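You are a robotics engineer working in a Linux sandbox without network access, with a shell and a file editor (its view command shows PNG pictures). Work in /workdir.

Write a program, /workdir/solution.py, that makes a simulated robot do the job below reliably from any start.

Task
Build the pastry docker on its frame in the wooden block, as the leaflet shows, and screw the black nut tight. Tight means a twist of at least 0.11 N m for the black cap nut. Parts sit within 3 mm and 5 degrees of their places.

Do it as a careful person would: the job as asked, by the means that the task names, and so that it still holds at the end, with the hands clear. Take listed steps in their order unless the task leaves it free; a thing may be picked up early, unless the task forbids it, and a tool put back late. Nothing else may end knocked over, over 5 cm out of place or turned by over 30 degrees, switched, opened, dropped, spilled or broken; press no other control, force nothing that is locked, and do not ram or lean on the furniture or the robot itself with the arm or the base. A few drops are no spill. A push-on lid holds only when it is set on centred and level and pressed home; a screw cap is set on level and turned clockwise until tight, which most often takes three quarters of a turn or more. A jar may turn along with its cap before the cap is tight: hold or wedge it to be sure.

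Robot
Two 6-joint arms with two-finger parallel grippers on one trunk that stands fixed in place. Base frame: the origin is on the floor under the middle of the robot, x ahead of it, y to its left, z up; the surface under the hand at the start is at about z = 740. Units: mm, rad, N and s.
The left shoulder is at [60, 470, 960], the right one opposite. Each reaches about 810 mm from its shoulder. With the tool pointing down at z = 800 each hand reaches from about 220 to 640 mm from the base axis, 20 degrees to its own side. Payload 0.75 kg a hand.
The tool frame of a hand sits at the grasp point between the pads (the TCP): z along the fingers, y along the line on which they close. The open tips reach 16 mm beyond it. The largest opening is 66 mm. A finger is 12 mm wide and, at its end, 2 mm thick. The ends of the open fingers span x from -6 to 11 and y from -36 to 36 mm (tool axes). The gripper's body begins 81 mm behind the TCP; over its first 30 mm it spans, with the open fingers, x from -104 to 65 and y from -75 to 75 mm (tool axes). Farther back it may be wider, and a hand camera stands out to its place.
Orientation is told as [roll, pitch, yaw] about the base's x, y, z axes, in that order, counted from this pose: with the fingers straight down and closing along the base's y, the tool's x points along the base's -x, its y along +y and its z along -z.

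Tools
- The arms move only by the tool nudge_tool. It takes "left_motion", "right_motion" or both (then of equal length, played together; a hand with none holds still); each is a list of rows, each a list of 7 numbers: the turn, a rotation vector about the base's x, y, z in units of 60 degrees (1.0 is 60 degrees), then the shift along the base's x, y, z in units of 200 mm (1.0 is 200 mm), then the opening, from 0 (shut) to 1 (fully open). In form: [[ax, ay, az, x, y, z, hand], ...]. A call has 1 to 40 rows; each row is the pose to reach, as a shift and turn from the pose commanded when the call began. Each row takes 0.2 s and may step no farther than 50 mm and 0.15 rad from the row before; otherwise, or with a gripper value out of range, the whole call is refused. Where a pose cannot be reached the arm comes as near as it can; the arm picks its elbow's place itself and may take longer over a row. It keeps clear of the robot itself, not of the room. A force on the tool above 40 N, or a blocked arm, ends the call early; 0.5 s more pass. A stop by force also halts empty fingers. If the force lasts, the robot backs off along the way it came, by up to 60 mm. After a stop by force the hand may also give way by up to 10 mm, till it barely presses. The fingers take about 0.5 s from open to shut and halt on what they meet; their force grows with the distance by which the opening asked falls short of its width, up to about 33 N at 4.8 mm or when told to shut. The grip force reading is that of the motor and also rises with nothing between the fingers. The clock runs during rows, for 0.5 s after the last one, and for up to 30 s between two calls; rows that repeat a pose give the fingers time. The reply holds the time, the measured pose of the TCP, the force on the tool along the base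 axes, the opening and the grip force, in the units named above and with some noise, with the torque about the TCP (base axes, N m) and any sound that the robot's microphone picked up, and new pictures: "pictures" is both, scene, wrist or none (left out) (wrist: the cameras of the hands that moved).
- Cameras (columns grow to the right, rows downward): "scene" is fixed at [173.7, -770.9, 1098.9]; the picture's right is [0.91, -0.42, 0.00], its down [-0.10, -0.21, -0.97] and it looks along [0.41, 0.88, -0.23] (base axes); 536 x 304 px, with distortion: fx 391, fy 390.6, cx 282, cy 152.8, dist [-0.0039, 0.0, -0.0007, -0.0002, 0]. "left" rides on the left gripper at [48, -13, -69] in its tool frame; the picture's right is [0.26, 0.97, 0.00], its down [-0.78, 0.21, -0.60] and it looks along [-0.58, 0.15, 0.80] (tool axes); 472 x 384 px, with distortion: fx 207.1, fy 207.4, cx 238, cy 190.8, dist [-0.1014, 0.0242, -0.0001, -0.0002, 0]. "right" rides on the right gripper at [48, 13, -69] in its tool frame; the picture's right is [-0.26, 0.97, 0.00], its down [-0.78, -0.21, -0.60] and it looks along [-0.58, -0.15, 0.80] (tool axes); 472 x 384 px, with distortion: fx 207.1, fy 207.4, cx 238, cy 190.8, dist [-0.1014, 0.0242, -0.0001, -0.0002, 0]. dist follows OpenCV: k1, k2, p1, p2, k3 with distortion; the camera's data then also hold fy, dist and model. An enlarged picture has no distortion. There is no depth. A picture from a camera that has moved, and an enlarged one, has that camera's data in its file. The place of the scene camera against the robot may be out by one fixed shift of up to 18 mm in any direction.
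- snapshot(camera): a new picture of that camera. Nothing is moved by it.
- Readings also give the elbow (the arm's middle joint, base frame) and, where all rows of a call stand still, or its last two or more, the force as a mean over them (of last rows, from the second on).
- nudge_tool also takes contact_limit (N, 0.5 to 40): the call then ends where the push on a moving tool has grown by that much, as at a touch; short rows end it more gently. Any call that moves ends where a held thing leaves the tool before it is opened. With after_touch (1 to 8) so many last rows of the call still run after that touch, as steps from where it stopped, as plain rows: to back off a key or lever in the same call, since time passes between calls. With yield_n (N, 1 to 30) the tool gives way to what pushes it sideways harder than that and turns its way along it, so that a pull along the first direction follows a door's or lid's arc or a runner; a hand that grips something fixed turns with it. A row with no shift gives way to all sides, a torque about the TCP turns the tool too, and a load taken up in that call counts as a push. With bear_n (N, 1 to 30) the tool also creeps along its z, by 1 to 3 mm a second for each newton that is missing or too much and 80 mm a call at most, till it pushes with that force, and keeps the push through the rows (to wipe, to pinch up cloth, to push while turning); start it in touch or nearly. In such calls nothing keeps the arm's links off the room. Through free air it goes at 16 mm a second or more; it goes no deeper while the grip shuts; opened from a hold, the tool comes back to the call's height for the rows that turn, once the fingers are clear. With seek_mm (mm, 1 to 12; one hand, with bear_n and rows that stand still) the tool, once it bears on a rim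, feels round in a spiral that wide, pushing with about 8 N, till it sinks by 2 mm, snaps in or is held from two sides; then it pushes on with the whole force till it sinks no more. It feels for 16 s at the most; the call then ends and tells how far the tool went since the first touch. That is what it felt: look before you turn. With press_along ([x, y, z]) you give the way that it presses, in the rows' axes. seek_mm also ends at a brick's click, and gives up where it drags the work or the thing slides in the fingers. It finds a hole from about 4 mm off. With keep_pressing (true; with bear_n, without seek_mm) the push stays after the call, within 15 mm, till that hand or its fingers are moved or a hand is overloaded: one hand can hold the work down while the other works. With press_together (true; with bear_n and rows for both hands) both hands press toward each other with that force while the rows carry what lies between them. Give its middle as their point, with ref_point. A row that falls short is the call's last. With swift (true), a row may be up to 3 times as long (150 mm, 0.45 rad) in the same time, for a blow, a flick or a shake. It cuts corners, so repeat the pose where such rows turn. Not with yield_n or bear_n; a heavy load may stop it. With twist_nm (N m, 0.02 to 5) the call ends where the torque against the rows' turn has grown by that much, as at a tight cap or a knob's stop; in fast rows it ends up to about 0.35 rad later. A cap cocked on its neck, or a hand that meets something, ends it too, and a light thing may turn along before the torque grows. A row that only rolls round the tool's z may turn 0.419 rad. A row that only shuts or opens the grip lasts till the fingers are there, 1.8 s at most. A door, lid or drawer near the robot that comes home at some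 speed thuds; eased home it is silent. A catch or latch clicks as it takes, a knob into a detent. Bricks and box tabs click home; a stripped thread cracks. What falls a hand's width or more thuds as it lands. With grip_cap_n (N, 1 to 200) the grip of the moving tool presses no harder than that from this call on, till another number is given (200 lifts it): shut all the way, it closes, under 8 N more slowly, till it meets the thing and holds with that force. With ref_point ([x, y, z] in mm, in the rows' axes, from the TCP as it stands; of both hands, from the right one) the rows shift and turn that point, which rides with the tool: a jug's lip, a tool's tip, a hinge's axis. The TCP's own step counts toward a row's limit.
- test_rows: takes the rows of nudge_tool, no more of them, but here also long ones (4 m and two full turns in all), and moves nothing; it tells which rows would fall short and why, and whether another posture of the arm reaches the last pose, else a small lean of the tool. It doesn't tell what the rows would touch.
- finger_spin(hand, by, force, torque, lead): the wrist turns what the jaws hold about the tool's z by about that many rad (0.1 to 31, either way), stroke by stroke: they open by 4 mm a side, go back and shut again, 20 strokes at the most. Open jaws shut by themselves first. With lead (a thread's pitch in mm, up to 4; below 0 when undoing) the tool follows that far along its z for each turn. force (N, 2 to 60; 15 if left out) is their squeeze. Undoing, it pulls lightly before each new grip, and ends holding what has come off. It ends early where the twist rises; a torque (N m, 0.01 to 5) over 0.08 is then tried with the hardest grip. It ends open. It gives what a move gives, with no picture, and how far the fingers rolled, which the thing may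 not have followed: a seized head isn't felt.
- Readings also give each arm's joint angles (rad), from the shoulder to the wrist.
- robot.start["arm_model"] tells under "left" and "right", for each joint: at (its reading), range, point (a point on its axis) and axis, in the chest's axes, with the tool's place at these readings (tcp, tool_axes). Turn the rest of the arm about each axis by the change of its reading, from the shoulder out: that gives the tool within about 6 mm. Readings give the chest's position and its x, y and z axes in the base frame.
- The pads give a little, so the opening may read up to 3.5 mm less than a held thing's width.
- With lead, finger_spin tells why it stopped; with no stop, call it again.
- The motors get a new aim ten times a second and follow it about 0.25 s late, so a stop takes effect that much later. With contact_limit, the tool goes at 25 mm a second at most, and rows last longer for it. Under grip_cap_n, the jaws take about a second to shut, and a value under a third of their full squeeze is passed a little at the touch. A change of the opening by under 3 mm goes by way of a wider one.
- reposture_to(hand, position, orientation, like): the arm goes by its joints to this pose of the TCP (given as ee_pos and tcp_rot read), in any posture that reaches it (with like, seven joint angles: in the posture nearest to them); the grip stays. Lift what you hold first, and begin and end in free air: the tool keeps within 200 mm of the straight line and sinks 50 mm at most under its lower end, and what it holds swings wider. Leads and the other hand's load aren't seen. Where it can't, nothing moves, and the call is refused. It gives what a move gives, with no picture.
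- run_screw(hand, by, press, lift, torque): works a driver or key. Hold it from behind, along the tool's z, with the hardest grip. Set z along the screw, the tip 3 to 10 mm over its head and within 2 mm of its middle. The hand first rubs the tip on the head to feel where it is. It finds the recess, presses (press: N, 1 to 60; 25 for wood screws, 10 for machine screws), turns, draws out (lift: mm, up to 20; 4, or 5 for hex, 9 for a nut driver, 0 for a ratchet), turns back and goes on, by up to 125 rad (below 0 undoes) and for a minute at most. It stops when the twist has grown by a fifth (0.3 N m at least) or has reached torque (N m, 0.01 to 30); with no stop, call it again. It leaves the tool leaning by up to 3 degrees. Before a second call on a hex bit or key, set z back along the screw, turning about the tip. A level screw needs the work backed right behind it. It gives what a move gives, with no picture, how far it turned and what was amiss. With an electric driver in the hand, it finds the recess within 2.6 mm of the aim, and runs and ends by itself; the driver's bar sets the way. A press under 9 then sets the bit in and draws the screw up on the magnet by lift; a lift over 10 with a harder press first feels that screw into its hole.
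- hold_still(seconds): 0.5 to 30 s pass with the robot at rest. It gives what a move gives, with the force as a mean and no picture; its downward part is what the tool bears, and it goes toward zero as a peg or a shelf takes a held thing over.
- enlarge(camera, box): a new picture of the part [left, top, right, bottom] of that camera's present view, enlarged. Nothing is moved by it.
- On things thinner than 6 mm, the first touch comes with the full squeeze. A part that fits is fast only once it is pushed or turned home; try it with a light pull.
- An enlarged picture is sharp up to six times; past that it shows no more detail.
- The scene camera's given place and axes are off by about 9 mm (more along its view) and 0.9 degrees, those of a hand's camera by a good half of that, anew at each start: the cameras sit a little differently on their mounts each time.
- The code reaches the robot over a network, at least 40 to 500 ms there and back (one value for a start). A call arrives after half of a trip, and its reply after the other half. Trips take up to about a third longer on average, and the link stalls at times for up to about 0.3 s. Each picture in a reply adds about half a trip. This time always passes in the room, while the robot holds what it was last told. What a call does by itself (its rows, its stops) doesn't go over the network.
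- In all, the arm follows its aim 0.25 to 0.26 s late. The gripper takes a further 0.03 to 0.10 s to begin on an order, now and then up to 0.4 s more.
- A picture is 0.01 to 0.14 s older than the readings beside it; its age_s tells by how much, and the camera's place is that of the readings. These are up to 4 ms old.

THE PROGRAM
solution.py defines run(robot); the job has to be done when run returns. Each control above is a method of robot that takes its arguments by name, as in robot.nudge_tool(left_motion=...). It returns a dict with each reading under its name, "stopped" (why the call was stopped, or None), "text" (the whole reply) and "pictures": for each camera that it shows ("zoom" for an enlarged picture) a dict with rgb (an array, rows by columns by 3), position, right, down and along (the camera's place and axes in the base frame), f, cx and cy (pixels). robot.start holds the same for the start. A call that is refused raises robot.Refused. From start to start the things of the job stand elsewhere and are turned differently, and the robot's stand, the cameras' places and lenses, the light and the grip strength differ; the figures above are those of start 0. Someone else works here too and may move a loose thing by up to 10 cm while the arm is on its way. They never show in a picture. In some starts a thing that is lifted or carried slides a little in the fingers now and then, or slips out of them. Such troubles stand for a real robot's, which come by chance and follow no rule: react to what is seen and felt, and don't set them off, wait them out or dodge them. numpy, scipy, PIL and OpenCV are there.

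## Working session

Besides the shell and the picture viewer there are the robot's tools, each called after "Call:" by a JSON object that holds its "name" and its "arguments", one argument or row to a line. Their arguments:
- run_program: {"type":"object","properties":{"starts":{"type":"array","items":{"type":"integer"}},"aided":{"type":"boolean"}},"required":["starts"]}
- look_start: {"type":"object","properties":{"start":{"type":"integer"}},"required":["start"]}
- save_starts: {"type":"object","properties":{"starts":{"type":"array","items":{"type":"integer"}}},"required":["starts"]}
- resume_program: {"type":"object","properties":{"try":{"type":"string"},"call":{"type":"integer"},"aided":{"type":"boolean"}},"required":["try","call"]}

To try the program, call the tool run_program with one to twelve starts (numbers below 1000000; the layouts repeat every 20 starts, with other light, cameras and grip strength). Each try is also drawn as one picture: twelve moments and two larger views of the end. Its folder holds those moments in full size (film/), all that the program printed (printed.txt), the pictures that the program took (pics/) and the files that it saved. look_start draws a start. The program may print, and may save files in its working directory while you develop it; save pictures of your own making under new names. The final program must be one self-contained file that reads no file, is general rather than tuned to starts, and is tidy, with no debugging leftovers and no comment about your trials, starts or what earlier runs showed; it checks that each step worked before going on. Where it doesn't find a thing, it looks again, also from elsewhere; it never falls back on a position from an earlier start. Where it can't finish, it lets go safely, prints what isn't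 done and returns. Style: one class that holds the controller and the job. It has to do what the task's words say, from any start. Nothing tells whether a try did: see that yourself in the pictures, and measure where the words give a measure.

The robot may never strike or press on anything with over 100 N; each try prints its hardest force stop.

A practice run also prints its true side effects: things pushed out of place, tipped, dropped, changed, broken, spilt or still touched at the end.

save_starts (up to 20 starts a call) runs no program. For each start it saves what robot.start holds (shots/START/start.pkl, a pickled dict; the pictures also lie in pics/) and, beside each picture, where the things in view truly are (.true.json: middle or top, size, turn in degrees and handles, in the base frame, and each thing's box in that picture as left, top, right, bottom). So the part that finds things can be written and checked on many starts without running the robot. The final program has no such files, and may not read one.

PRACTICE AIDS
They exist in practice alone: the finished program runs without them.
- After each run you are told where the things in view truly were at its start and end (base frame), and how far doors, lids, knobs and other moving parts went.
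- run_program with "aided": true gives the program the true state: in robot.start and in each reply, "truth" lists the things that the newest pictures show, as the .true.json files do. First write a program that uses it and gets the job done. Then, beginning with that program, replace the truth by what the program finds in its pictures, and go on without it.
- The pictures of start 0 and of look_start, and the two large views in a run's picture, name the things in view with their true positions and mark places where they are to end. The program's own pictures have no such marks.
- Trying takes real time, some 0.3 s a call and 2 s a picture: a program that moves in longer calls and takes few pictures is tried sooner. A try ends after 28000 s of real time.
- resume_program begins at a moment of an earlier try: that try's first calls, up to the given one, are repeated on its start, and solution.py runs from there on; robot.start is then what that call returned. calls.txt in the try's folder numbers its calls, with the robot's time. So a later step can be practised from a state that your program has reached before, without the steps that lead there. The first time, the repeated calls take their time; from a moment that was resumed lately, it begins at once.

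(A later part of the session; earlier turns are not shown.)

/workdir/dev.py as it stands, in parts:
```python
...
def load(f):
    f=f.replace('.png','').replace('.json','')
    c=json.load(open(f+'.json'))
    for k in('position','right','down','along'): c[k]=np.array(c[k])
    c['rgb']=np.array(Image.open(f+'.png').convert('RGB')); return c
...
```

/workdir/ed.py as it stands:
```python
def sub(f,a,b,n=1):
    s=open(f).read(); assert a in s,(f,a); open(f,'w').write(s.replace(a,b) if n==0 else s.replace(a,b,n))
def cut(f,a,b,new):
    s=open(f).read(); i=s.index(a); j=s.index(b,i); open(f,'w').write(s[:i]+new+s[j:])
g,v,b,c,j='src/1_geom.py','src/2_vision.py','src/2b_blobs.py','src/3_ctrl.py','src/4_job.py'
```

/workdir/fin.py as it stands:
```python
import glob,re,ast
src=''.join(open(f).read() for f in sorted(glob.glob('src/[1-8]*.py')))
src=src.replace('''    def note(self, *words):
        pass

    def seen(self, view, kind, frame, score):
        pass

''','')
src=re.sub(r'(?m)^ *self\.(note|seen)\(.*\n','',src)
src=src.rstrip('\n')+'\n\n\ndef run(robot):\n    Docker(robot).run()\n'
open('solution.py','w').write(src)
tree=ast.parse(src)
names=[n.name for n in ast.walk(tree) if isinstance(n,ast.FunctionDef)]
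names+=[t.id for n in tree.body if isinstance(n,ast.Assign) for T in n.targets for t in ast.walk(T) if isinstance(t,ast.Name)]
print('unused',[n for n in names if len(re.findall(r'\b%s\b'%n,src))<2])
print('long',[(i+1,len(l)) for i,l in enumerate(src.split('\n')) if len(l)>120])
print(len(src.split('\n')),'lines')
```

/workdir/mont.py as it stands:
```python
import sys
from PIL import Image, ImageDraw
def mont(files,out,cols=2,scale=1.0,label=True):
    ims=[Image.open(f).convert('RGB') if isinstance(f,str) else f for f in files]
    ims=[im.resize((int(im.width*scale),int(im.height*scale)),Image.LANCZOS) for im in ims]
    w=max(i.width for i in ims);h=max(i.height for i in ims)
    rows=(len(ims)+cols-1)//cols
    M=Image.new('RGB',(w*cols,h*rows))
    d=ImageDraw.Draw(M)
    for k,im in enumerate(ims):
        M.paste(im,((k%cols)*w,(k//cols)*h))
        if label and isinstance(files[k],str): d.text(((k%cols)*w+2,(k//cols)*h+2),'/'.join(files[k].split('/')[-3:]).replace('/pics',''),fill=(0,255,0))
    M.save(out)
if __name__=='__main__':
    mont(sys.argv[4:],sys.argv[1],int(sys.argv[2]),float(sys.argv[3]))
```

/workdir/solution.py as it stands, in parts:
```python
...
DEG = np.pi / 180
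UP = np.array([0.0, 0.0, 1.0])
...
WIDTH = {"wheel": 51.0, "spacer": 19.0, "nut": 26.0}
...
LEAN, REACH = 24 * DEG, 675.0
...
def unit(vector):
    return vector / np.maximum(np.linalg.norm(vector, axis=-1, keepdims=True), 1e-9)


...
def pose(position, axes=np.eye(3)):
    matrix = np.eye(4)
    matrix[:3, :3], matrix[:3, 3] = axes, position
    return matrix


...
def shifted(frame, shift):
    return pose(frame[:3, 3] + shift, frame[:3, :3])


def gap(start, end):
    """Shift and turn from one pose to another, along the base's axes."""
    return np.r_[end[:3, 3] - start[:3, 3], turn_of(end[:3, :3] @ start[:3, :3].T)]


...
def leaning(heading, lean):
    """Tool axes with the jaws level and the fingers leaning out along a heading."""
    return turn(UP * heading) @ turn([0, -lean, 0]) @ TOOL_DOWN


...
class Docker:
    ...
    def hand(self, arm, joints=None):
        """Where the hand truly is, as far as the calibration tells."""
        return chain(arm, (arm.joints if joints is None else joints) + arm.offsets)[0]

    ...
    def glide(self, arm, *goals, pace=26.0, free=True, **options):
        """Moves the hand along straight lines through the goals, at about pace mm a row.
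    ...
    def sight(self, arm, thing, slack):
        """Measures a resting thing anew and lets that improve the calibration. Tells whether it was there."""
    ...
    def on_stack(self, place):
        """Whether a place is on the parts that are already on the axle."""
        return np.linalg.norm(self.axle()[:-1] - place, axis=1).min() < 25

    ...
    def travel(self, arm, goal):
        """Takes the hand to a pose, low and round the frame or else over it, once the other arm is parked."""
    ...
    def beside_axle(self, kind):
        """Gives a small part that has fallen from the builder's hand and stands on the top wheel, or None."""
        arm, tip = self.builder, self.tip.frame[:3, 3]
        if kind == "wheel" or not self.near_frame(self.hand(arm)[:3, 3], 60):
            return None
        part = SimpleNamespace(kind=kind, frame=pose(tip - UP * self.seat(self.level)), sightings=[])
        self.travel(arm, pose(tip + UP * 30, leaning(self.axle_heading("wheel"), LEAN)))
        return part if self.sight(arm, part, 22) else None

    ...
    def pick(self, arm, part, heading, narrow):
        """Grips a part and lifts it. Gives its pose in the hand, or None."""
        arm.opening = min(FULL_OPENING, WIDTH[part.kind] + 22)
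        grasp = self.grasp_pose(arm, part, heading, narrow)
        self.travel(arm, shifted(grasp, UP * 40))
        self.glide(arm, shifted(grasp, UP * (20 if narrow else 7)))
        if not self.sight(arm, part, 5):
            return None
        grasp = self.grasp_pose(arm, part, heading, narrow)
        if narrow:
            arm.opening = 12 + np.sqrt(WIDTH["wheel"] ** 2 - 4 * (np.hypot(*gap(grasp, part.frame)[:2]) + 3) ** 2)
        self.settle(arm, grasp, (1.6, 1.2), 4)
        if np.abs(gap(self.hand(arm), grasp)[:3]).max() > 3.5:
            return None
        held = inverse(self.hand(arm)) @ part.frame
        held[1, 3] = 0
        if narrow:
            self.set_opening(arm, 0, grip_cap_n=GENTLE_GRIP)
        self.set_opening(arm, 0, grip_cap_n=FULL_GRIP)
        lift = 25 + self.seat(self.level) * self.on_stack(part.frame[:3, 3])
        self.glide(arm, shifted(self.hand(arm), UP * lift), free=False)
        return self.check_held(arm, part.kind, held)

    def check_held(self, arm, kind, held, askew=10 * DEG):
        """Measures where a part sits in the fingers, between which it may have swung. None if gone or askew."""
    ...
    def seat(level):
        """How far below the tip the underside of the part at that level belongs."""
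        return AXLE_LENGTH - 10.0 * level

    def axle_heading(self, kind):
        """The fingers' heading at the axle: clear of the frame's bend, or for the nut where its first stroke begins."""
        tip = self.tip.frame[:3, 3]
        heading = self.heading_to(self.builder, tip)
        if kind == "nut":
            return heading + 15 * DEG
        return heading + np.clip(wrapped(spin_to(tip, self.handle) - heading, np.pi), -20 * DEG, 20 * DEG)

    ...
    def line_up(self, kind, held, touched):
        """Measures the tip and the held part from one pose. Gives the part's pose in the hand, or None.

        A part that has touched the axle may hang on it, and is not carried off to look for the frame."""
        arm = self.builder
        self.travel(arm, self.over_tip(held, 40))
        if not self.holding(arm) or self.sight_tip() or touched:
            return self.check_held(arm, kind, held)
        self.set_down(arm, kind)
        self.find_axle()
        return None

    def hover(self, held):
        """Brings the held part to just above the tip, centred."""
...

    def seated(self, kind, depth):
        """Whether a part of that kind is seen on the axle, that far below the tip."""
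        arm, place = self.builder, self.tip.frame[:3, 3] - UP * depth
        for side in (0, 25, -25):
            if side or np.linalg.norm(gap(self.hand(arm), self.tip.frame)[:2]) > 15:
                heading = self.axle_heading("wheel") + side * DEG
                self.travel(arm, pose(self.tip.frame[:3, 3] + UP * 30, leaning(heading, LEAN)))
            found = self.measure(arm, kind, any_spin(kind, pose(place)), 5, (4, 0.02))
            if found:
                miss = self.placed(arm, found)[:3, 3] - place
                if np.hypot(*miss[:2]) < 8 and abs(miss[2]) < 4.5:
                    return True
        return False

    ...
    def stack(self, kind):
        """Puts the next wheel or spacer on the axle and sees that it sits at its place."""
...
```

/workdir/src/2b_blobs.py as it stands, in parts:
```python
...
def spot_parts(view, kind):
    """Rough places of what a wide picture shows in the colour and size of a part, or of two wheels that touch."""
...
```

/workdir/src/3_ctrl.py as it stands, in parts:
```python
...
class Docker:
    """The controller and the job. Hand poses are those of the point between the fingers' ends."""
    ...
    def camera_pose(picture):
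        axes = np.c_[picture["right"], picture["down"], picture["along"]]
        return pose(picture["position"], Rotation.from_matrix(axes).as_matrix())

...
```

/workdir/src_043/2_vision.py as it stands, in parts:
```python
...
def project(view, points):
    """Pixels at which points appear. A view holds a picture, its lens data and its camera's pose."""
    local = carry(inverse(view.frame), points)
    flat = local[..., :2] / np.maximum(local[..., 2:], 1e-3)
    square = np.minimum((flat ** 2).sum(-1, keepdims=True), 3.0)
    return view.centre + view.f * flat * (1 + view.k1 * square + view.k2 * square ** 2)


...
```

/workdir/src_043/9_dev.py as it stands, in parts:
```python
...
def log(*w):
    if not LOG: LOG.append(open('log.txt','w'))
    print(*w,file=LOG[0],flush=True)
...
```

```bash
cd /workdir && for d in runs/044_start*; do echo == $d; grep -A12 -E "DROP" $d/log.txt | grep -E "DROP|seen spacer|TRUE red|STACK" | uniq | cut -c1-100 | awk '/TRUE/{t=$0; sub(/^[^T]*/,"",t); if(t==last) next; last=t} {print}'; grep STACKRES $d/log.txt; done; tail -14 runs/044_start11/log.txt | cut -c1-120
```

```text
== runs/044_start11
[87 136s] DROP 1 140.46
[90 138s] seen spacer [527.07  62.67 802.22] axis [0.14 0.01] score 0.09
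[90 138s]    TRUE red spacer [511.0, 72.0, 773.0] tilt 0 yaw -120.0
[92 141s] seen spacer [527.5   64.04 799.63] axis [ 0.08 -0.01] score 0.06
[94 144s] seen spacer [528.3   61.08 803.59] axis [ 0.29 -0.29] score 0.09
[96 147s] seen spacer [505.9   51.37 766.58] axis [0.1  0.11] score 0.18
[101 155s] seen spacer [499.87  67.7  769.2 ] axis [ 0.22 -0.57] score 0.69
[118 182s] DROP 1 87.74
[122 188s] seen spacer [530.03  61.42 800.52] axis [0.31 0.18] score 0.1
[122 188s]    TRUE red spacer [540.0, 97.0, 773.0] tilt 180 yaw 155.0
[124 190s] seen spacer [528.96  61.82 800.13] axis [0.04 0.2 ] score 0.07
[126 194s] seen spacer [530.    60.52 802.92] axis [ 0.35 -0.05] score 0.09
[128 196s] seen spacer [525.47  81.74 786.7 ] axis [-0.   -0.08] score 0.16
[133 204s] seen spacer [528.32  93.17 769.29] axis [-0.05 -0.27] score 0.74
== runs/044_start14
[88 137s] DROP 1 -40.85
[92 142s] seen spacer [552.26  73.92 790.96] axis [-0.54 -0.26] score 0.13
[92 142s]    TRUE red spacer [544.0, 56.0, 799.0] tilt 0 yaw -96.0
[94 145s] seen spacer [540.67  71.09 798.33] axis [ 0.11 -0.44] score 0.12
[96 148s] seen spacer [549.36  73.2  797.9 ] axis [0.3  0.16] score 0.11
[98 151s] seen spacer [553.37  65.88 796.59] axis [-0.05 -0.07] score 0.43
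[98 151s] STACKPICK [ 11.18  -9.37 -71.67] -39.96 room -8.54
[101 157s] seen spacer [554.06  65.61 796.43] axis [-0.32 -0.2 ] score 0.56
[113 176s] DROP 1 -63.77
[117 182s] seen spacer [538.01  74.07 796.33] axis [ 0.07 -0.37] score 0.13
[117 182s]    TRUE red spacer [536.0, 53.0, 799.0] tilt 0 yaw -116.0
[119 184s] seen spacer [538.82  72.75 794.65] axis [ 0.15 -0.63] score 0.16
[121 188s] seen spacer [547.88  72.49 794.44] axis [-0.25 -0.03] score 0.09
[123 190s] seen spacer [545.87  62.73 795.43] axis [ 0.01 -0.13] score 0.61
[123 190s] STACKPICK [  5.66 -13.28 -71.88] -66.94 room -5.77
[126 196s] seen spacer [545.4   62.21 795.25] axis [-0.43 -0.35] score 0.6
[208 326s] DROP 3 -55.08
[212 332s] seen spacer [538.63  73.44 820.91] axis [-0.43 -0.83] score 0.11
[212 332s]    TRUE red spacer [542.0, 55.0, 819.0] tilt 0 yaw -47.0
[214 335s] seen spacer [542.25  70.2  812.41] axis [0.13 0.38] score 0.1
[214 335s]    TRUE red spacer [534.0, 67.0, 799.0] tilt 0 yaw -105.0
[216 339s] seen spacer [543.47  71.89 818.25] axis [-0.06 -0.01] score 0.14
[216 339s]    TRUE red spacer [542.0, 55.0, 819.0] tilt 0 yaw -47.0
[218 341s] seen spacer [551.25  64.28 815.46] axis [-0.12 -0.16] score 0.51
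[218 341s] STACKPICK [  9.41 -11.67 -52.13] -51.12 room -5.07
[221 347s] seen spacer [551.1   64.23 815.64] axis [-0.34 -0.48] score 0.58
[236 368s] DROP 3 -16.12
[239 371s] seen spacer [540.42  71.53 825.95] axis [-1.03 -0.34] score 0.16
[239 371s]    TRUE red spacer [544.0, 61.0, 819.0] tilt 2 yaw -14.0
[241 373s] seen spacer [546.67  78.93 815.6 ] axis [-0.57 -0.37] score 0.09
[243 376s] seen spacer [545.05  78.95 825.94] axis [0.56 0.17] score 0.09
[245 379s] seen spacer [553.68  70.71 815.93] axis [-0.29 -0.22] score 0.53
[245 379s] STACKPICK [ 13.61  -5.81 -51.92] -23.14 room -5.36
[248 385s] seen spacer [553.95  70.82 815.97] axis [-1.   -0.43] score 0.43
[347 558s] DROP 5 -90.08
[351 564s] seen spacer [542.05  71.18 833.93] axis [-0.33  0.08] score 0.12
[351 564s]    TRUE red spacer [530.0, 67.0, 819.0] tilt 2 yaw -47.0
[353 567s] seen spacer [538.52  81.46 844.75] axis [0.11 0.02] score 0.12
[355 570s] seen spacer [538.7   75.44 842.03] axis [-0.19  0.28] score 0.14
[357 573s] seen spacer [522.38  64.9  804.18] axis [ 0.13 -0.07] score 0.21
[357 573s]    TRUE red spacer [531.0, 68.0, 799.0] tilt 2 yaw -103.0
[105 162s] STACKRESULT True 17.9
[132 204s] STACKRESULT True 17.5
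[226 353s] STACKRESULT True 17.9
[252 390s] STACKRESULT True 17.5
== runs/044_start17
[84 138s] DROP 1 -9.81
[88 144s] seen spacer [540.14  72.32 800.85] axis [0.59 0.31] score 0.13
[88 144s]    TRUE red spacer [641.0, 25.0, 745.0] tilt 180 yaw 121.0
[90 147s] seen spacer [538.23  74.04 804.63] axis [0.6  0.31] score 0.12
[92 151s] seen spacer [542.07  67.37 796.86] axis [0.78 0.09] score 0.13
[94 154s] seen spacer [548.96  85.21 774.14] axis [-0.03  0.06] score 0.14
[102 170s] seen spacer [ 508.65 -305.05  750.3 ] axis [0.8  0.14] score 0.7
[137 234s] DROP 1 -38.78
[141 240s] seen spacer [540.45  72.1  800.37] axis [ 0.52 -0.06] score 0.14
[141 240s]    TRUE red spacer [578.0, 53.0, 773.0] tilt 180 yaw -145.0
[143 243s] seen spacer [541.9   72.   795.18] axis [0.4  0.28] score 0.13
[145 246s] seen spacer [541.75  67.96 797.91] axis [0.59 0.03] score 0.12
[147 249s] seen spacer [552.54  76.22 815.52] axis [-0.01 -0.09] score 0.26
[155 265s] seen spacer [ 626.1  -203.23  751.36] axis [0.73 0.18] score 0.71
[145 220s] held [4.43 0.01 2.06] axis [-0.41  0.01 -0.91] width 17.8
[147 224s] from tip [-0.34 -0.04  4.47]
[148 226s] from tip [-0.63 -0.13 -5.82]
[150 228s] seen spacer [525.49  54.27 861.46] axis [ 0.02 -0.2 ] score 0.73
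[150 228s]    TRUE red spacer [537.0, 59.0, 866.0] tilt 180 yaw -171.0
[150 228s] held [ 4.49 -0.    1.96] axis [-0.42  0.   -0.91] width 17.8
[150 228s] from tip [  0.04  -0.4  -12.56]
[150 228s] from tip [  0.04  -0.4  -12.56]
[154 234s] seen spacer [527.2   58.91 796.4 ] axis [0.4  0.12] score 0.56
[154 234s]    TRUE red spacer [539.0, 63.0, 799.0] tilt 179 yaw -170.0
[156 236s] seen spacer [527.1   58.69 795.91] axis [0.31 0.04] score 0.6
[156 236s]    TRUE red spacer [539.0, 63.0, 799.0] tilt 179 yaw -170.0
[158 240s] seen spacer [527.51  58.45 796.1 ] axis [0.62 0.28] score 0.56
[158 240s]    TRUE red spacer [539.0, 63.0, 799.0] tilt 179 yaw -170.0
```

```bash
cd /workdir && grep -E "seen tip|tip rise|seen collar" -B1 runs/044_start11/log.txt | grep -E "seen|rise" | cut -c1-110; grep -B2 "tip rise" runs/044_start11/log.txt | grep "seen wheel" | cut -c1-100; python - <<'E'
import glob,re,collections,numpy as np
R=collections.defaultdict(list)
for f in glob.glob('runs/*/log.txt'):
    for l in open(f):
        m=re.search(r'tip rise (\d) (\S+) (\w+)',l)
        if m: R[int(m[1])].append((float(m[2]),m[3]=='True'))
for k in sorted(R):
    a=np.array(R[k]); ok=a[:,1]>0
    print(k,len(a),'found',ok.sum(),'rise pct',np.percentile(a[ok,0],[0,5,50,95,100]).round(1))
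E
```

```text
[41 66s] seen collar [523.45  61.3  786.3 ] axis [ 0.06 -0.04] score 0.69
[42 66s] seen tip [524.32  60.67 866.05] axis [ 0.04 -0.21] score 0.87
[56 90s] seen tip [523.75  60.42 866.57] axis [-0.02 -0.08] score 0.72
[79 124s] seen tip [523.85  59.95 866.74] axis [0.23 0.05] score 0.81
[80 124s] tip rise 1 0.77 True
[111 171s] seen tip [525.69  58.95 866.65] axis [ 0.   -0.04] score 0.79
[112 171s] tip rise 1 0.89 True
[143 220s] seen tip [524.77  55.7  874.65] axis [-0.54 -1.35] score 0.72
[144 220s] tip rise 1 -0.6 True
[80 124s] seen wheel [523.52  60.4  786.01] axis [ 0.14 -0.02] score 0.68
[112 171s] seen wheel [525.14  59.72 786.04] axis [-0.06 -0.07] score 0.7
[144 220s] seen wheel [525.57  58.85 792.54] axis [-0.27 -2.17] score 0.67
1 45 found 45 rise pct [-0.6 -0.1  0.5  1.2  1.4]
2 57 found 57 rise pct [0.  0.2 0.8 2.2 2.7]
3 34 found 34 rise pct [0.2 0.3 0.7 1.8 2. ]
4 46 found 45 rise pct [-0.4 -0.1  0.5  1.2  2.9]
5 27 found 27 rise pct [-0.3 -0.1  0.5  0.9  1.4]
6 23 found 23 rise pct [-0.5 -0.3  0.2  0.9  1.1]
7 36 found 36 rise pct [-0.8 -0.6 -0.2  0.6  2.2]
```

```bash
cd /workdir && python - <<'E'
from ed import *
sub(j,'''        lift = 25 + self.seat(self.level) * self.on_stack(part.frame[:3, 3])
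        self.glide(arm, shifted(self.hand(arm), UP * lift), free=False)
        return self.check_held(arm, part.kind, held)
''','''        self.lift(arm, part)
        return self.check_held(arm, part.kind, held)

    def lift(self, arm, part):
        """Lifts a gripped part. From the stack it first rises past the tip; from under a wheel it first moves out."""
        outward = np.r_[gap(self.tip.frame, part.frame)[:2], 0]
        overlap = (WIDTH[part.kind] + WIDTH["wheel"]) / 2 + 4 - np.linalg.norm(outward)
        if self.on_stack(part.frame[:3, 3]):
            self.glide(arm, shifted(self.hand(arm), UP * self.seat(self.level)), free=False)
        elif overlap > 0 and self.level:
            self.glide(arm, shifted(self.hand(arm), UP * 2 + overlap * unit(outward)), pace=8, free=False)
        self.glide(arm, shifted(self.hand(arm), UP * 25), free=False)
''')
sub(j,'''        arm, place = self.builder, self.tip.frame[:3, 3] - UP * depth
        for side in (0, 25, -25):
            if side or np.linalg.norm(gap(self.hand(arm), self.tip.frame)[:2]) > 15:
                heading = self.axle_heading("wheel") + side * DEG
                self.travel(arm, pose(self.tip.frame[:3, 3] + UP * 30, leaning(heading, LEAN)))
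            found''','''        arm = self.builder
        for side in (0, 25, -25):
            if side or np.linalg.norm(gap(self.hand(arm), self.tip.frame)[:2]) > 15:
                self.overlook_stack(side * DEG)
            if side and kind != "nut":
                self.tip.sightings = []
                self.sight(arm, self.tip, 12)
            place = self.tip.frame[:3, 3] - UP * depth
            found''')
sub(j,'''    def seated(self, kind, depth):''','''    def overlook_stack(self, side):
        """Takes the builder's empty hand above the tip, swung by side, from where its camera sees the stack."""
        axes = leaning(self.axle_heading("wheel") + side, LEAN)
        self.travel(self.builder, pose(self.tip.frame[:3, 3] + UP * 30, axes))

    def seated(self, kind, depth):''')
sub(j,'''        self.travel(arm, pose(tip + UP * 30, leaning(self.axle_heading("wheel"), LEAN)))
''','''        self.overlook_stack(0)
''')
E
python fin.py && python -c "import solution" && python -m pyflakes solution.py 2>&1 | head; grep -n "for lift in" solution.py; cp solution.py cand_045.py
```

```text
unused ['__init__']
long []
1396 lines
python3.13: No module named pyflakes
1261:        for lift in (7, 10, 13):
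```

Call:
{"name": "run_program", "arguments": {
  "starts": [86,87,88,89,92,93,94,95,96,97,98,99]
}}

```text
start 86: the program ran to its end; ended at 758 s after 375 calls; force stops 0; side effects: none; picture: runs/045_start86/film.png
truly, at the start (base frame, mm): spiked wheel middle [509.0, 214.0, 754.0], turned -89.0 degrees; red spacer middle [626.0, -200.0, 754.0], turned -90.0 degrees; spiked wheel middle [511.0, -210.0, 754.0], turned -78.0 degrees; red spacer middle [622.0, 211.0, 754.0], turned -89.0 degrees; spiked wheel middle [615.0, 298.0, 754.0], turned -69.0 degrees; red spacer middle [506.0, -298.0, 754.0], turned -90.0 degrees; spiked wheel middle [616.0, -290.0, 754.0], turned -83.0 degrees; black cap nut middle [510.0, 302.0, 757.0], turned -89.0 degrees; docker frame middle [536.0, -13.0, 817.0], turned -90.0 degrees; wooden assembly block middle [536.0, 0.0, 783.0], turned -90.0 degrees; yellow cutting board middle [566.0, -250.0, 744.0], turned -90.0 degrees; yellow cutting board middle [566.0, 255.0, 744.0], turned -89.0 degrees
truly, at the end (base frame, mm): spiked wheel middle [536.0, 66.0, 789.0], turned -119.0 degrees; red spacer middle [536.0, 65.0, 819.0], turned -56.0 degrees; spiked wheel middle [535.0, 66.0, 829.0], turned 120.0 degrees; red spacer middle [536.0, 66.0, 799.0], turned -128.0 degrees; spiked wheel middle [536.0, 66.0, 809.0], turned -133.0 degrees; red spacer middle [263.0, -14.0, 745.0], turned -51.0 degrees; spiked wheel middle [616.0, -289.0, 754.0], turned -83.0 degrees; black cap nut middle [507.0, 297.0, 757.0], turned -89.0 degrees; yellow cutting board middle [563.0, 250.0, 744.0], turned -89.0 degrees; yellow cutting board middle [566.0, -248.0, 744.0], turned -90.0 degrees; docker frame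 middle [536.0, -13.0, 817.0], turned -90.0 degrees; wooden assembly block middle [536.0, 0.0, 783.0], turned -90.0 degrees
Not done: no spacer was found within reach. Still to fit: spacer, wheel, nut.

start 87: the program ran to its end; ended at 734 s after 441 calls; force stops 0; side effects: none; picture: runs/045_start87/film.png
truly, at the start (base frame, mm): spiked wheel middle [508.0, 210.0, 754.0], turned -90.0 degrees; red spacer middle [619.0, -184.0, 754.0], turned -81.0 degrees; spiked wheel middle [506.0, -211.0, 754.0], turned -69.0 degrees; red spacer middle [621.0, 205.0, 754.0], turned -90.0 degrees; spiked wheel middle [616.0, 292.0, 754.0], turned -70.0 degrees; red spacer middle [515.0, -299.0, 754.0], turned -81.0 degrees; spiked wheel middle [622.0, -275.0, 754.0], turned -74.0 degrees; black cap nut middle [511.0, 298.0, 757.0], turned -90.0 degrees; docker frame middle [536.0, -13.0, 817.0], turned -90.0 degrees; wooden assembly block middle [536.0, 0.0, 783.0], turned -90.0 degrees; yellow cutting board middle [567.0, -243.0, 744.0], turned -81.0 degrees
truly, at the end (base frame, mm): spiked wheel middle [537.0, 62.0, 789.0], turned -123.0 degrees; red spacer middle [537.0, 61.0, 839.0], turned -56.0 degrees; spiked wheel middle [537.0, 61.0, 829.0], turned -32.0 degrees; red spacer middle [537.0, 62.0, 799.0], turned -128.0 degrees; spiked wheel middle [537.0, 61.0, 809.0], turned -123.0 degrees; red spacer middle [537.0, 61.0, 819.0], turned -51.0 degrees; spiked wheel middle [537.0, 61.0, 849.0], turned -33.0 degrees; black cap nut middle [537.0, 62.0, 864.0], turned -98.0 degrees; yellow cutting board middle [567.0, 251.0, 744.0], turned -90.0 degrees; yellow cutting board middle [567.0, -243.0, 744.0], turned -81.0 degrees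; docker frame middle [534.0, -17.0, 817.0], turned -93.0 degrees; wooden assembly block middle [534.0, -4.0, 783.0], turned -93.0 degrees
The nut bears a twist of 0.31 N m.
The docker is built and its nut is tight.

start 88: the program ran to its end; ended at 747 s after 433 calls; force stops 0; side effects: none; picture: runs/045_start88/film.png
truly, at the start (base frame, mm): spiked wheel middle [508.0, 210.0, 754.0], turned -90.0 degrees; red spacer middle [653.0, -212.0, 754.0], turned -104.0 degrees; spiked wheel middle [539.0, -195.0, 754.0], turned -92.0 degrees; red spacer middle [621.0, 205.0, 754.0], turned -90.0 degrees; spiked wheel middle [616.0, 292.0, 754.0], turned -70.0 degrees; red spacer middle [513.0, -279.0, 754.0], turned -104.0 degrees; spiked wheel middle [622.0, -297.0, 754.0], turned -97.0 degrees; black cap nut middle [511.0, 298.0, 757.0], turned -90.0 degrees; docker frame middle [536.0, -13.0, 817.0], turned -90.0 degrees; wooden assembly block middle [536.0, 0.0, 783.0], turned -90.0 degrees; yellow cutting board middle [583.0, -246.0, 744.0], turned -104.0 degrees; yellow cutting board middle [566.0, 250.0, 744.0], turned -90.0 degrees
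truly, at the end (base frame, mm): spiked wheel middle [539.0, 62.0, 789.0], turned -121.0 degrees; red spacer middle [540.0, 62.0, 839.0], turned -75.0 degrees; spiked wheel middle [539.0, 62.0, 829.0], turned -120.0 degrees; red spacer middle [539.0, 63.0, 799.0], turned -124.0 degrees; spiked wheel middle [539.0, 62.0, 809.0], turned -120.0 degrees; spiked wheel middle [540.0, 62.0, 849.0], turned -60.0 degrees; black cap nut middle [540.0, 62.0, 864.0], turned -95.0 degrees; yellow cutting board middle [566.0, 250.0, 744.0], turned -90.0 degrees; yellow cutting board middle [582.0, -246.0, 744.0], turned -104.0 degrees; docker frame middle [537.0, -16.0, 817.0], turned -92.0 degrees; wooden assembly block middle [537.0, -3.0, 783.0], turned -91.0 degrees
The nut bears a twist of 0.17 N m.
The docker is built and its nut is tight.

start 89: the program ran to its end; ended at 739 s after 446 calls; force stops 0; side effects: none; picture: runs/045_start89/film.png
truly, at the start (base frame, mm): spiked wheel middle [509.0, 210.0, 754.0], turned -95.0 degrees; red spacer middle [633.0, -199.0, 754.0], turned -94.0 degrees; spiked wheel middle [518.0, -201.0, 754.0], turned -82.0 degrees; red spacer middle [621.0, 194.0, 754.0], turned -95.0 degrees; spiked wheel middle [624.0, 282.0, 754.0], turned -75.0 degrees; red spacer middle [507.0, -288.0, 754.0], turned -94.0 degrees; spiked wheel middle [617.0, -288.0, 754.0], turned -87.0 degrees; black cap nut middle [520.0, 297.0, 757.0], turned -95.0 degrees; docker frame middle [536.0, -13.0, 817.0], turned -90.0 degrees; wooden assembly block middle [536.0, 0.0, 783.0], turned -90.0 degrees
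truly, at the end (base frame, mm): spiked wheel middle [536.0, 65.0, 789.0], turned 120.0 degrees; red spacer middle [536.0, 65.0, 839.0], turned -67.0 degrees; spiked wheel middle [536.0, 65.0, 829.0], turned -61.0 degrees; red spacer middle [536.0, 65.0, 799.0], turned -130.0 degrees; spiked wheel middle [536.0, 65.0, 809.0], turned -121.0 degrees; red spacer middle [536.0, 65.0, 819.0], turned -91.0 degrees; spiked wheel middle [537.0, 65.0, 849.0], turned -30.0 degrees; black cap nut middle [537.0, 65.0, 864.0], turned -101.0 degrees; yellow cutting board middle [570.0, 244.0, 744.0], turned -95.0 degrees; yellow cutting board middle [570.0, -244.0, 744.0], turned -94.0 degrees; docker frame middle [536.0, -14.0, 817.0], turned -91.0 degrees; wooden assembly block middle [536.0, -1.0, 783.0], turned -90.0 degrees
The nut bears a twist of 0.22 N m.
The docker is built and its nut is tight.

start 92: the program ran to its end; ended at 807 s after 416 calls; force stops 0; side effects: none; picture: runs/045_start92/film.png
truly, at the start (base frame, mm): spiked wheel middle [508.0, 210.0, 754.0], turned -90.0 degrees; red spacer middle [625.0, -179.0, 754.0], turned -88.0 degrees; spiked wheel middle [510.0, -193.0, 754.0], turned -76.0 degrees; red spacer middle [621.0, 205.0, 754.0], turned -90.0 degrees; spiked wheel middle [616.0, 292.0, 754.0], turned -70.0 degrees; red spacer middle [509.0, -281.0, 754.0], turned -88.0 degrees; spiked wheel middle [618.0, -269.0, 754.0], turned -81.0 degrees; black cap nut middle [511.0, 298.0, 757.0], turned -90.0 degrees; docker frame middle [536.0, -13.0, 817.0], turned -90.0 degrees; wooden assembly block middle [536.0, 0.0, 783.0], turned -90.0 degrees; yellow cutting board middle [567.0, -231.0, 744.0], turned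 -88.0 degrees
truly, at the end (base frame, mm): spiked wheel middle [538.0, 64.0, 789.0], turned -121.0 degrees; red spacer middle [539.0, 64.0, 839.0], turned -121.0 degrees; spiked wheel middle [539.0, 64.0, 829.0], turned -91.0 degrees; red spacer middle [538.0, 64.0, 799.0], turned -121.0 degrees; spiked wheel middle [538.0, 64.0, 809.0], turned -121.0 degrees; red spacer middle [538.0, 64.0, 819.0], turned -61.0 degrees; spiked wheel middle [539.0, 64.0, 849.0], turned -31.0 degrees; black cap nut middle [539.0, 64.0, 864.0], turned -97.0 degrees; yellow cutting board middle [570.0, 254.0, 744.0], turned -90.0 degrees; yellow cutting board middle [569.0, -231.0, 744.0], turned -88.0 degrees; docker frame middle [536.0, -14.0, 817.0], turned -91.0 degrees
The nut bears a twist of 0.26 N m.
The docker is built and its nut is tight.

start 93: the program ran to its end; ended at 684 s after 427 calls; force stops 0; side effects: none; picture: runs/045_start93/film.png
truly, at the start (base frame, mm): spiked wheel middle [508.0, 210.0, 754.0], turned -90.0 degrees; red spacer middle [626.0, -200.0, 754.0], turned -90.0 degrees; spiked wheel middle [511.0, -210.0, 754.0], turned -78.0 degrees; red spacer middle [621.0, 205.0, 754.0], turned -90.0 degrees; spiked wheel middle [616.0, 292.0, 754.0], turned -70.0 degrees; red spacer middle [506.0, -298.0, 754.0], turned -90.0 degrees; spiked wheel middle [616.0, -290.0, 754.0], turned -83.0 degrees; black cap nut middle [511.0, 298.0, 757.0], turned -90.0 degrees; docker frame middle [536.0, -13.0, 817.0], turned -90.0 degrees; wooden assembly block middle [536.0, 0.0, 783.0], turned -90.0 degrees; yellow cutting board middle [566.0, -250.0, 744.0], turned -90.0 degrees; yellow cutting board middle [566.0, 250.0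, 744.0], turned -90.0 degrees
truly, at the end (base frame, mm): spiked wheel middle [537.0, 64.0, 789.0], turned -120.0 degrees; spiked wheel middle [537.0, 64.0, 829.0], turned -59.0 degrees; spiked wheel middle [537.0, 64.0, 809.0], turned -118.0 degrees; spiked wheel middle [537.0, 64.0, 849.0], turned -29.0 degrees; black cap nut middle [537.0, 65.0, 864.0], turned -95.0 degrees; yellow cutting board middle [566.0, 250.0, 744.0], turned -90.0 degrees; yellow cutting board middle [566.0, -250.0, 744.0], turned -90.0 degrees; docker frame middle [536.0, -14.0, 817.0], turned -91.0 degrees; wooden assembly block middle [536.0, -1.0, 783.0], turned -90.0 degrees
The nut bears a twist of 0.22 N m.
The docker is built and its nut is tight.

start 94: the program ran to its end; ended at 852 s after 445 calls; force stops 0; side effects: none; picture: runs/045_start94/film.png
truly, at the start (base frame, mm): spiked wheel middle [508.0, 210.0, 754.0], turned -90.0 degrees; red spacer middle [626.0, -200.0, 754.0], turned -90.0 degrees; spiked wheel middle [511.0, -210.0, 754.0], turned -78.0 degrees; red spacer middle [621.0, 205.0, 754.0], turned -90.0 degrees; spiked wheel middle [616.0, 292.0, 754.0], turned -70.0 degrees; red spacer middle [506.0, -298.0, 754.0], turned -90.0 degrees; spiked wheel middle [616.0, -290.0, 754.0], turned -83.0 degrees; black cap nut middle [511.0, 298.0, 757.0], turned -90.0 degrees; docker frame middle [536.0, -13.0, 817.0], turned -90.0 degrees; wooden assembly block middle [536.0, 0.0, 783.0], turned -90.0 degrees; yellow cutting board middle [566.0, 250.0, 744.0], turned -90.0 degrees; yellow cutting board middle [566.0, -250.0, 744.0], turned -90.0 degrees
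truly, at the end (base frame, mm): spiked wheel middle [537.0, 66.0, 789.0], turned -120.0 degrees; spiked wheel middle [536.0, 65.0, 829.0], turned -60.0 degrees; spiked wheel middle [537.0, 65.0, 809.0], turned -120.0 degrees; red spacer middle [536.0, 65.0, 819.0], turned -60.0 degrees; spiked wheel middle [536.0, 65.0, 849.0], turned -30.0 degrees; black cap nut middle [536.0, 66.0, 864.0], turned -96.0 degrees; yellow cutting board middle [566.0, -252.0, 744.0], turned -90.0 degrees; yellow cutting board middle [566.0, 250.0, 744.0], turned -90.0 degrees; docker frame middle [535.0, -13.0, 817.0], turned -91.0 degrees; wooden assembly block middle [535.0, 0.0, 783.0], turned -90.0 degrees
The nut bears a twist of 0.22 N m.
The docker is built and its nut is tight.

start 95: the program ran to its end; ended at 771 s after 436 calls; force stops 0; side effects: none; picture: runs/045_start95/film.png
truly, at the start (base frame, mm): spiked wheel middle [510.0, 215.0, 754.0], turned -96.0 degrees; red spacer middle [626.0, -200.0, 754.0], turned -90.0 degrees; spiked wheel middle [511.0, -210.0, 754.0], turned -78.0 degrees; red spacer middle [621.0, 199.0, 754.0], turned -96.0 degrees; spiked wheel middle [625.0, 286.0, 754.0], turned -76.0 degrees; red spacer middle [506.0, -298.0, 754.0], turned -90.0 degrees; spiked wheel middle [616.0, -290.0, 754.0], turned -83.0 degrees; black cap nut middle [521.0, 302.0, 757.0], turned -96.0 degrees; docker frame middle [536.0, -13.0, 817.0], turned -90.0 degrees; wooden assembly block middle [536.0, 0.0, 783.0], turned -90.0 degrees; yellow cutting board middle [566.0, -250.0, 744.0], turned -90.0 degrees; yellow cutting board middle [571.0, 249.0, 744.0], turned -96.0 degrees
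truly, at the end (base frame, mm): spiked wheel middle [540.0, 61.0, 789.0], turned -122.0 degrees; spiked wheel middle [540.0, 62.0, 829.0], turned -62.0 degrees; red spacer middle [540.0, 62.0, 799.0], turned -133.0 degrees; spiked wheel middle [540.0, 62.0, 809.0], turned -120.0 degrees; spiked wheel middle [540.0, 62.0, 849.0], turned -32.0 degrees; black cap nut middle [540.0, 62.0, 864.0], turned -102.0 degrees; yellow cutting board middle [567.0, -250.0, 744.0], turned -90.0 degrees; yellow cutting board middle [571.0, 249.0, 744.0], turned -96.0 degrees; docker frame middle [536.0, -16.0, 817.0], turned -93.0 degrees; wooden assembly block middle [537.0, -3.0, 783.0], turned -93.0 degrees
The nut bears a twist of 0.26 N m.
The docker is built and its nut is tight.

start 96: the program ran to its end; ended at 768 s after 486 calls; force stops 0; side effects: none; picture: runs/045_start96/film.png
truly, at the start (base frame, mm): spiked wheel middle [508.0, 210.0, 754.0], turned -90.0 degrees; red spacer middle [635.0, -203.0, 754.0], turned -94.0 degrees; spiked wheel middle [520.0, -205.0, 754.0], turned -82.0 degrees; red spacer middle [621.0, 205.0, 754.0], turned -90.0 degrees; spiked wheel middle [616.0, 292.0, 754.0], turned -70.0 degrees; red spacer middle [509.0, -292.0, 754.0], turned -94.0 degrees; spiked wheel middle [619.0, -292.0, 754.0], turned -87.0 degrees; black cap nut middle [511.0, 298.0, 757.0], turned -90.0 degrees; docker frame middle [536.0, -13.0, 817.0], turned -90.0 degrees; wooden assembly block middle [536.0, 0.0, 783.0], turned -90.0 degrees; yellow cutting board middle [566.0, 250.0, 744.0], turned -90.0 degrees; yellow cutting board middle [572.0, -248.0, 744.0], turned -94.0 degrees
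truly, at the end (base frame, mm): spiked wheel middle [540.0, 59.0, 789.0], turned -123.0 degrees; red spacer middle [540.0, 59.0, 839.0], turned -67.0 degrees; spiked wheel middle [540.0, 59.0, 829.0], turned -62.0 degrees; spiked wheel middle [540.0, 59.0, 809.0], turned -122.0 degrees; spiked wheel middle [539.0, 59.0, 849.0], turned -62.0 degrees; black cap nut middle [540.0, 59.0, 864.0], turned -96.0 degrees; yellow cutting board middle [566.0, 250.0, 744.0], turned -90.0 degrees; yellow cutting board middle [572.0, -248.0, 744.0], turned -94.0 degrees; docker frame middle [536.0, -19.0, 817.0], turned -93.0 degrees; wooden assembly block middle [536.0, -6.0, 783.0], turned -93.0 degrees
The nut bears a twist of 0.24 N m.
The docker is built and its nut is tight.

start 97: the program ran to its end; ended at 844 s after 420 calls; force stops 0; side effects: none; picture: runs/045_start97/film.png
truly, at the start (base frame, mm): spiked wheel middle [508.0, 210.0, 754.0], turned -90.0 degrees; red spacer middle [629.0, -202.0, 754.0], turned -88.0 degrees; spiked wheel middle [515.0, -216.0, 754.0], turned -76.0 degrees; red spacer middle [621.0, 205.0, 754.0], turned -90.0 degrees; spiked wheel middle [616.0, 292.0, 754.0], turned -70.0 degrees; red spacer middle [513.0, -304.0, 754.0], turned -88.0 degrees; spiked wheel middle [622.0, -292.0, 754.0], turned -81.0 degrees; black cap nut middle [511.0, 298.0, 757.0], turned -90.0 degrees; docker frame middle [536.0, -13.0, 817.0], turned -90.0 degrees; wooden assembly block middle [536.0, 0.0, 783.0], turned -90.0 degrees; yellow cutting board middle [566.0, 250.0, 744.0], turned -90.0 degrees
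truly, at the end (base frame, mm): spiked wheel middle [537.0, 66.0, 789.0], turned -123.0 degrees; spiked wheel middle [537.0, 65.0, 829.0], turned -64.0 degrees; spiked wheel middle [537.0, 65.0, 849.0], turned -34.0 degrees; black cap nut middle [537.0, 65.0, 864.0], turned -99.0 degrees; yellow cutting board middle [565.0, 248.0, 744.0], turned -90.0 degrees; yellow cutting board middle [571.0, -253.0, 744.0], turned -88.0 degrees; docker frame middle [531.0, -13.0, 817.0], turned -94.0 degrees; wooden assembly block middle [532.0, 0.0, 783.0], turned -94.0 degrees
The nut bears a twist of 0.30 N m.
The docker is built and its nut is tight.

start 98: the program ran to its end; ended at 708 s after 420 calls; force stops 0; side effects: none; picture: runs/045_start98/film.png
truly, at the start (base frame, mm): spiked wheel middle [508.0, 210.0, 754.0], turned -94.0 degrees; red spacer middle [625.0, -179.0, 754.0], turned -86.0 degrees; spiked wheel middle [511.0, -196.0, 754.0], turned -74.0 degrees; red spacer middle [620.0, 197.0, 754.0], turned -94.0 degrees; spiked wheel middle [621.0, 284.0, 754.0], turned -74.0 degrees; red spacer middle [511.0, -285.0, 754.0], turned -86.0 degrees; spiked wheel middle [621.0, -270.0, 754.0], turned -79.0 degrees; black cap nut middle [516.0, 297.0, 757.0], turned -94.0 degrees; docker frame middle [536.0, -13.0, 817.0], turned -90.0 degrees; wooden assembly block middle [536.0, 0.0, 783.0], turned -90.0 degrees; yellow cutting board middle [568.0, -233.0, 744.0], turned -86.0 degrees
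truly, at the end (base frame, mm): spiked wheel middle [536.0, 66.0, 789.0], turned 179.0 degrees; red spacer middle [536.0, 66.0, 839.0], turned -127.0 degrees; spiked wheel middle [536.0, 66.0, 829.0], turned -104.0 degrees; spiked wheel middle [536.0, 65.0, 809.0], turned -121.0 degrees; spiked wheel middle [592.0, 40.0, 764.0], turned -87.0 degrees; black cap nut middle [516.0, 296.0, 757.0], turned -94.0 degrees; yellow cutting board middle [568.0, 245.0, 744.0], turned -94.0 degrees; yellow cutting board middle [568.0, -233.0, 744.0], turned -86.0 degrees; docker frame middle [536.0, -13.0, 817.0], turned -90.0 degrees
Not done: no wheel was found within reach. Still to fit: wheel, nut.

start 99: the program ran to its end; ended at 731 s after 433 calls; force stops 0; side effects: none; picture: runs/045_start99/film.png
truly, at the start (base frame, mm): spiked wheel middle [508.0, 202.0, 754.0], turned -91.0 degrees; red spacer middle [626.0, -200.0, 754.0], turned -90.0 degrees; spiked wheel middle [511.0, -210.0, 754.0], turned -78.0 degrees; red spacer middle [621.0, 196.0, 754.0], turned -91.0 degrees; spiked wheel middle [617.0, 283.0, 754.0], turned -71.0 degrees; red spacer middle [506.0, -298.0, 754.0], turned -90.0 degrees; spiked wheel middle [616.0, -290.0, 754.0], turned -83.0 degrees; black cap nut middle [512.0, 290.0, 757.0], turned -91.0 degrees; docker frame middle [536.0, -13.0, 817.0], turned -90.0 degrees; wooden assembly block middle [536.0, 0.0, 783.0], turned -90.0 degrees; yellow cutting board middle [567.0, 241.0, 744.0], turned -91.0 degrees
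truly, at the end (base frame, mm): red spacer middle [540.0, 63.0, 839.0], turned -59.0 degrees; spiked wheel middle [539.0, 63.0, 829.0], turned -89.0 degrees; spiked wheel middle [539.0, 63.0, 809.0], turned -121.0 degrees; spiked wheel middle [540.0, 63.0, 849.0], turned -29.0 degrees; black cap nut middle [539.0, 63.0, 864.0], turned -96.0 degrees; yellow cutting board middle [566.0, -251.0, 744.0], turned -90.0 degrees; yellow cutting board middle [566.0, 239.0, 744.0], turned -91.0 degrees; docker frame middle [536.0, -16.0, 817.0], turned -92.0 degrees; wooden assembly block middle [536.0, -3.0, 783.0], turned -92.0 degrees
The nut bears a twist of 0.25 N m.
The docker is built and its nut is tight.
```

```bash
cd /workdir && cp solution.py final_045.py && rm -rf src_045 && cp -r src src_045; ls runs/045_start86/pics | grep png | tail -62 | sed 's/.png//' | tr '\n' ' '; echo; sed -n '272,296p' runs/045_start86/calls.txt | cut -c1-90 | tr '\n' ';'
```

```text
273_left 275_left 276_zoom 279_zoom 284_zoom 286_zoom 287_zoom 288_zoom 294_zoom 298_zoom 301_left 303_left 305_left 307_left 309_left 311_left 314_left 316_left 318_left 320_left 322_left 324_left 327_left 329_left 332_right 334_right 338_left 341_right 344_left 348_right 350_right 352_right 354_right 356_right 358_right 360_right 364_left 366_left 368_left 370_left 372_left 374_left 376_left 379_left 382_right 385_left 387_left 389_left 391_left 394_left 397_right 399_right 402_left 405_right 408_right 410_right 412_right 414_right 416_right 418_right 421_left 425_right 
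272 484.8 s nudge_tool;273 485.0 s snapshot;274 490.9 s nudge_tool;275 491.1 s snapshot;276 495.0 s nudge_tool;277 495.3 s snapshot;278 499.1 s nudge_tool;279 499.4 s snapshot;280 505.3 s nudge_tool;281 505.6 s snapshot;282 509.4 s nudge_tool;283 509.7 s snapshot;284 515.5 s nudge_tool;285 515.8 s snapshot;286 519.7 s nudge_tool;287 523.3 s nudge_tool;288 523.6 s snapshot;289 527.5 s nudge_tool;290 527.8 s snapshot;291 531.6 s nudge_tool;292 537.2 s nudge_tool;293 537.5 s snapshot;294 543.4 s nudge_tool;295 547.0 s nudge_tool;296 547.3 s snapshot;
```

```bash
cd /workdir && cat > t33.py <<'E'
from final_045 import *
from PIL import Image
import json,glob,sys
d,kind,first=sys.argv[1],sys.argv[2],int(sys.argv[3]); P=np.array(sys.argv[4:7],float)
for f in sorted(glob.glob(d+'/pics/*t.png')):
    n=int(f.split('/')[-1][:3])
    if n<first: continue
    J=json.load(open(f[:-3]+'json')); J=J.get('camera',J) if isinstance(J.get('camera'),dict) else J
    v=SimpleNamespace(rgb=np.float32(Image.open(f).convert('RGB')),frame=Docker.camera_pose(J),f=J['f'],centre=np.array([J['cx'],J['cy']]),k1=J['dist'][0],k2=J['dist'][1])
    px=project(v,P)
    print(f.split('/')[-1][:5],v.frame[:3,3].round().astype(int),px.round().astype(int) if 0<px[0]<472 and 0<px[1]<384 else '-',[p[:2].round().astype(int).tolist() for p in spot_parts(v,kind)][:4])
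E
python t33.py runs/045_start86 spacer 299 263 -14 745
```

```text
301_l [287 -22 925] [229 104] []
303_l [408 293 954] - []
305_l [260 136 954] [156  64] [[265, -8]]
307_l [290 -22 924] [230 101] []
309_l [199 311 957] [ 97 133] [[264, 3]]
311_l [289 -20 923] [227 101] []
314_l [283 417 956] - []
316_l [487 436 955] - []
318_l [423 148 963] - [[582, -74]]
320_l [517 289 955] - []
322_l [521 188 955] - []
324_l [ 268   79 1008] [136 108] [[265, -6]]
327_l [290 -24 923] [234  99] []
329_l [ 278  388 1011] - []
332_r [ 403 -296  955] - []
334_r [ 258 -138  956] [304  47] [[260, -23]]
338_l [284 -24 923] [231 108] []
341_r [ 196 -314  960] [363 131] [[252, -30]]
344_l [283 -26 924] [233 112] []
348_r [ 278 -418  960] - []
350_r [ 480 -437  956] - []
352_r [ 419 -151  966] - []
354_r [ 509 -292  958] - []
356_r [ 512 -193  966] - [[803, -193], [804, -253]]
358_r [ 262  -76 1015] [305 121] []
360_r [ 273 -388 1019] - []
364_l [442 278 908] - [[575, -1]]
366_l [278 104 908] [136  47] [[266, -9]]
368_l [291 -22 924] [230  99] []
370_l [225 287 909] [ 70 141] [[267, 5]]
372_l [289 -20 923] [228 101] []
374_l [321 410 909] - []
376_l [526 432 907] - []
379_l [434 136 962] - [[575, -69]]
382_r [ 452 -162  964] - []
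385_l [551 276 907] - []
387_l [553 170 908] - [[806, -82]]
389_l [261  79 946] [110 109] [[266, -6], [620, -51]]
391_l [291 -24 924] [234 100] []
394_l [270 388 952] - []
397_r [ 436 -280  911] - []
399_r [ 279 -110  910] [326  23] [[262, -22]]
402_l [285 -24 924] [231 107] []
405_r [ 222 -288  910] [390 138] []
408_r [ 315 -413  909] - []
410_r [ 519 -432  911] - []
412_r [ 432 -141  964] - []
414_r [ 544 -281  911] - []
416_r [ 525 -184  965] - [[801, -191]]
418_r [257 -75 956] [320 124] [[254, -13]]
421_l [285 -24 926] [230 108] []
425_r [ 266 -388  956] - []
```

```bash
cd /workdir && p=runs/045_start86/pics; python mont.py m.png 3 1 $p/305_left.png $p/307_left.png $p/358_right.png
```

```text
(no output)
```

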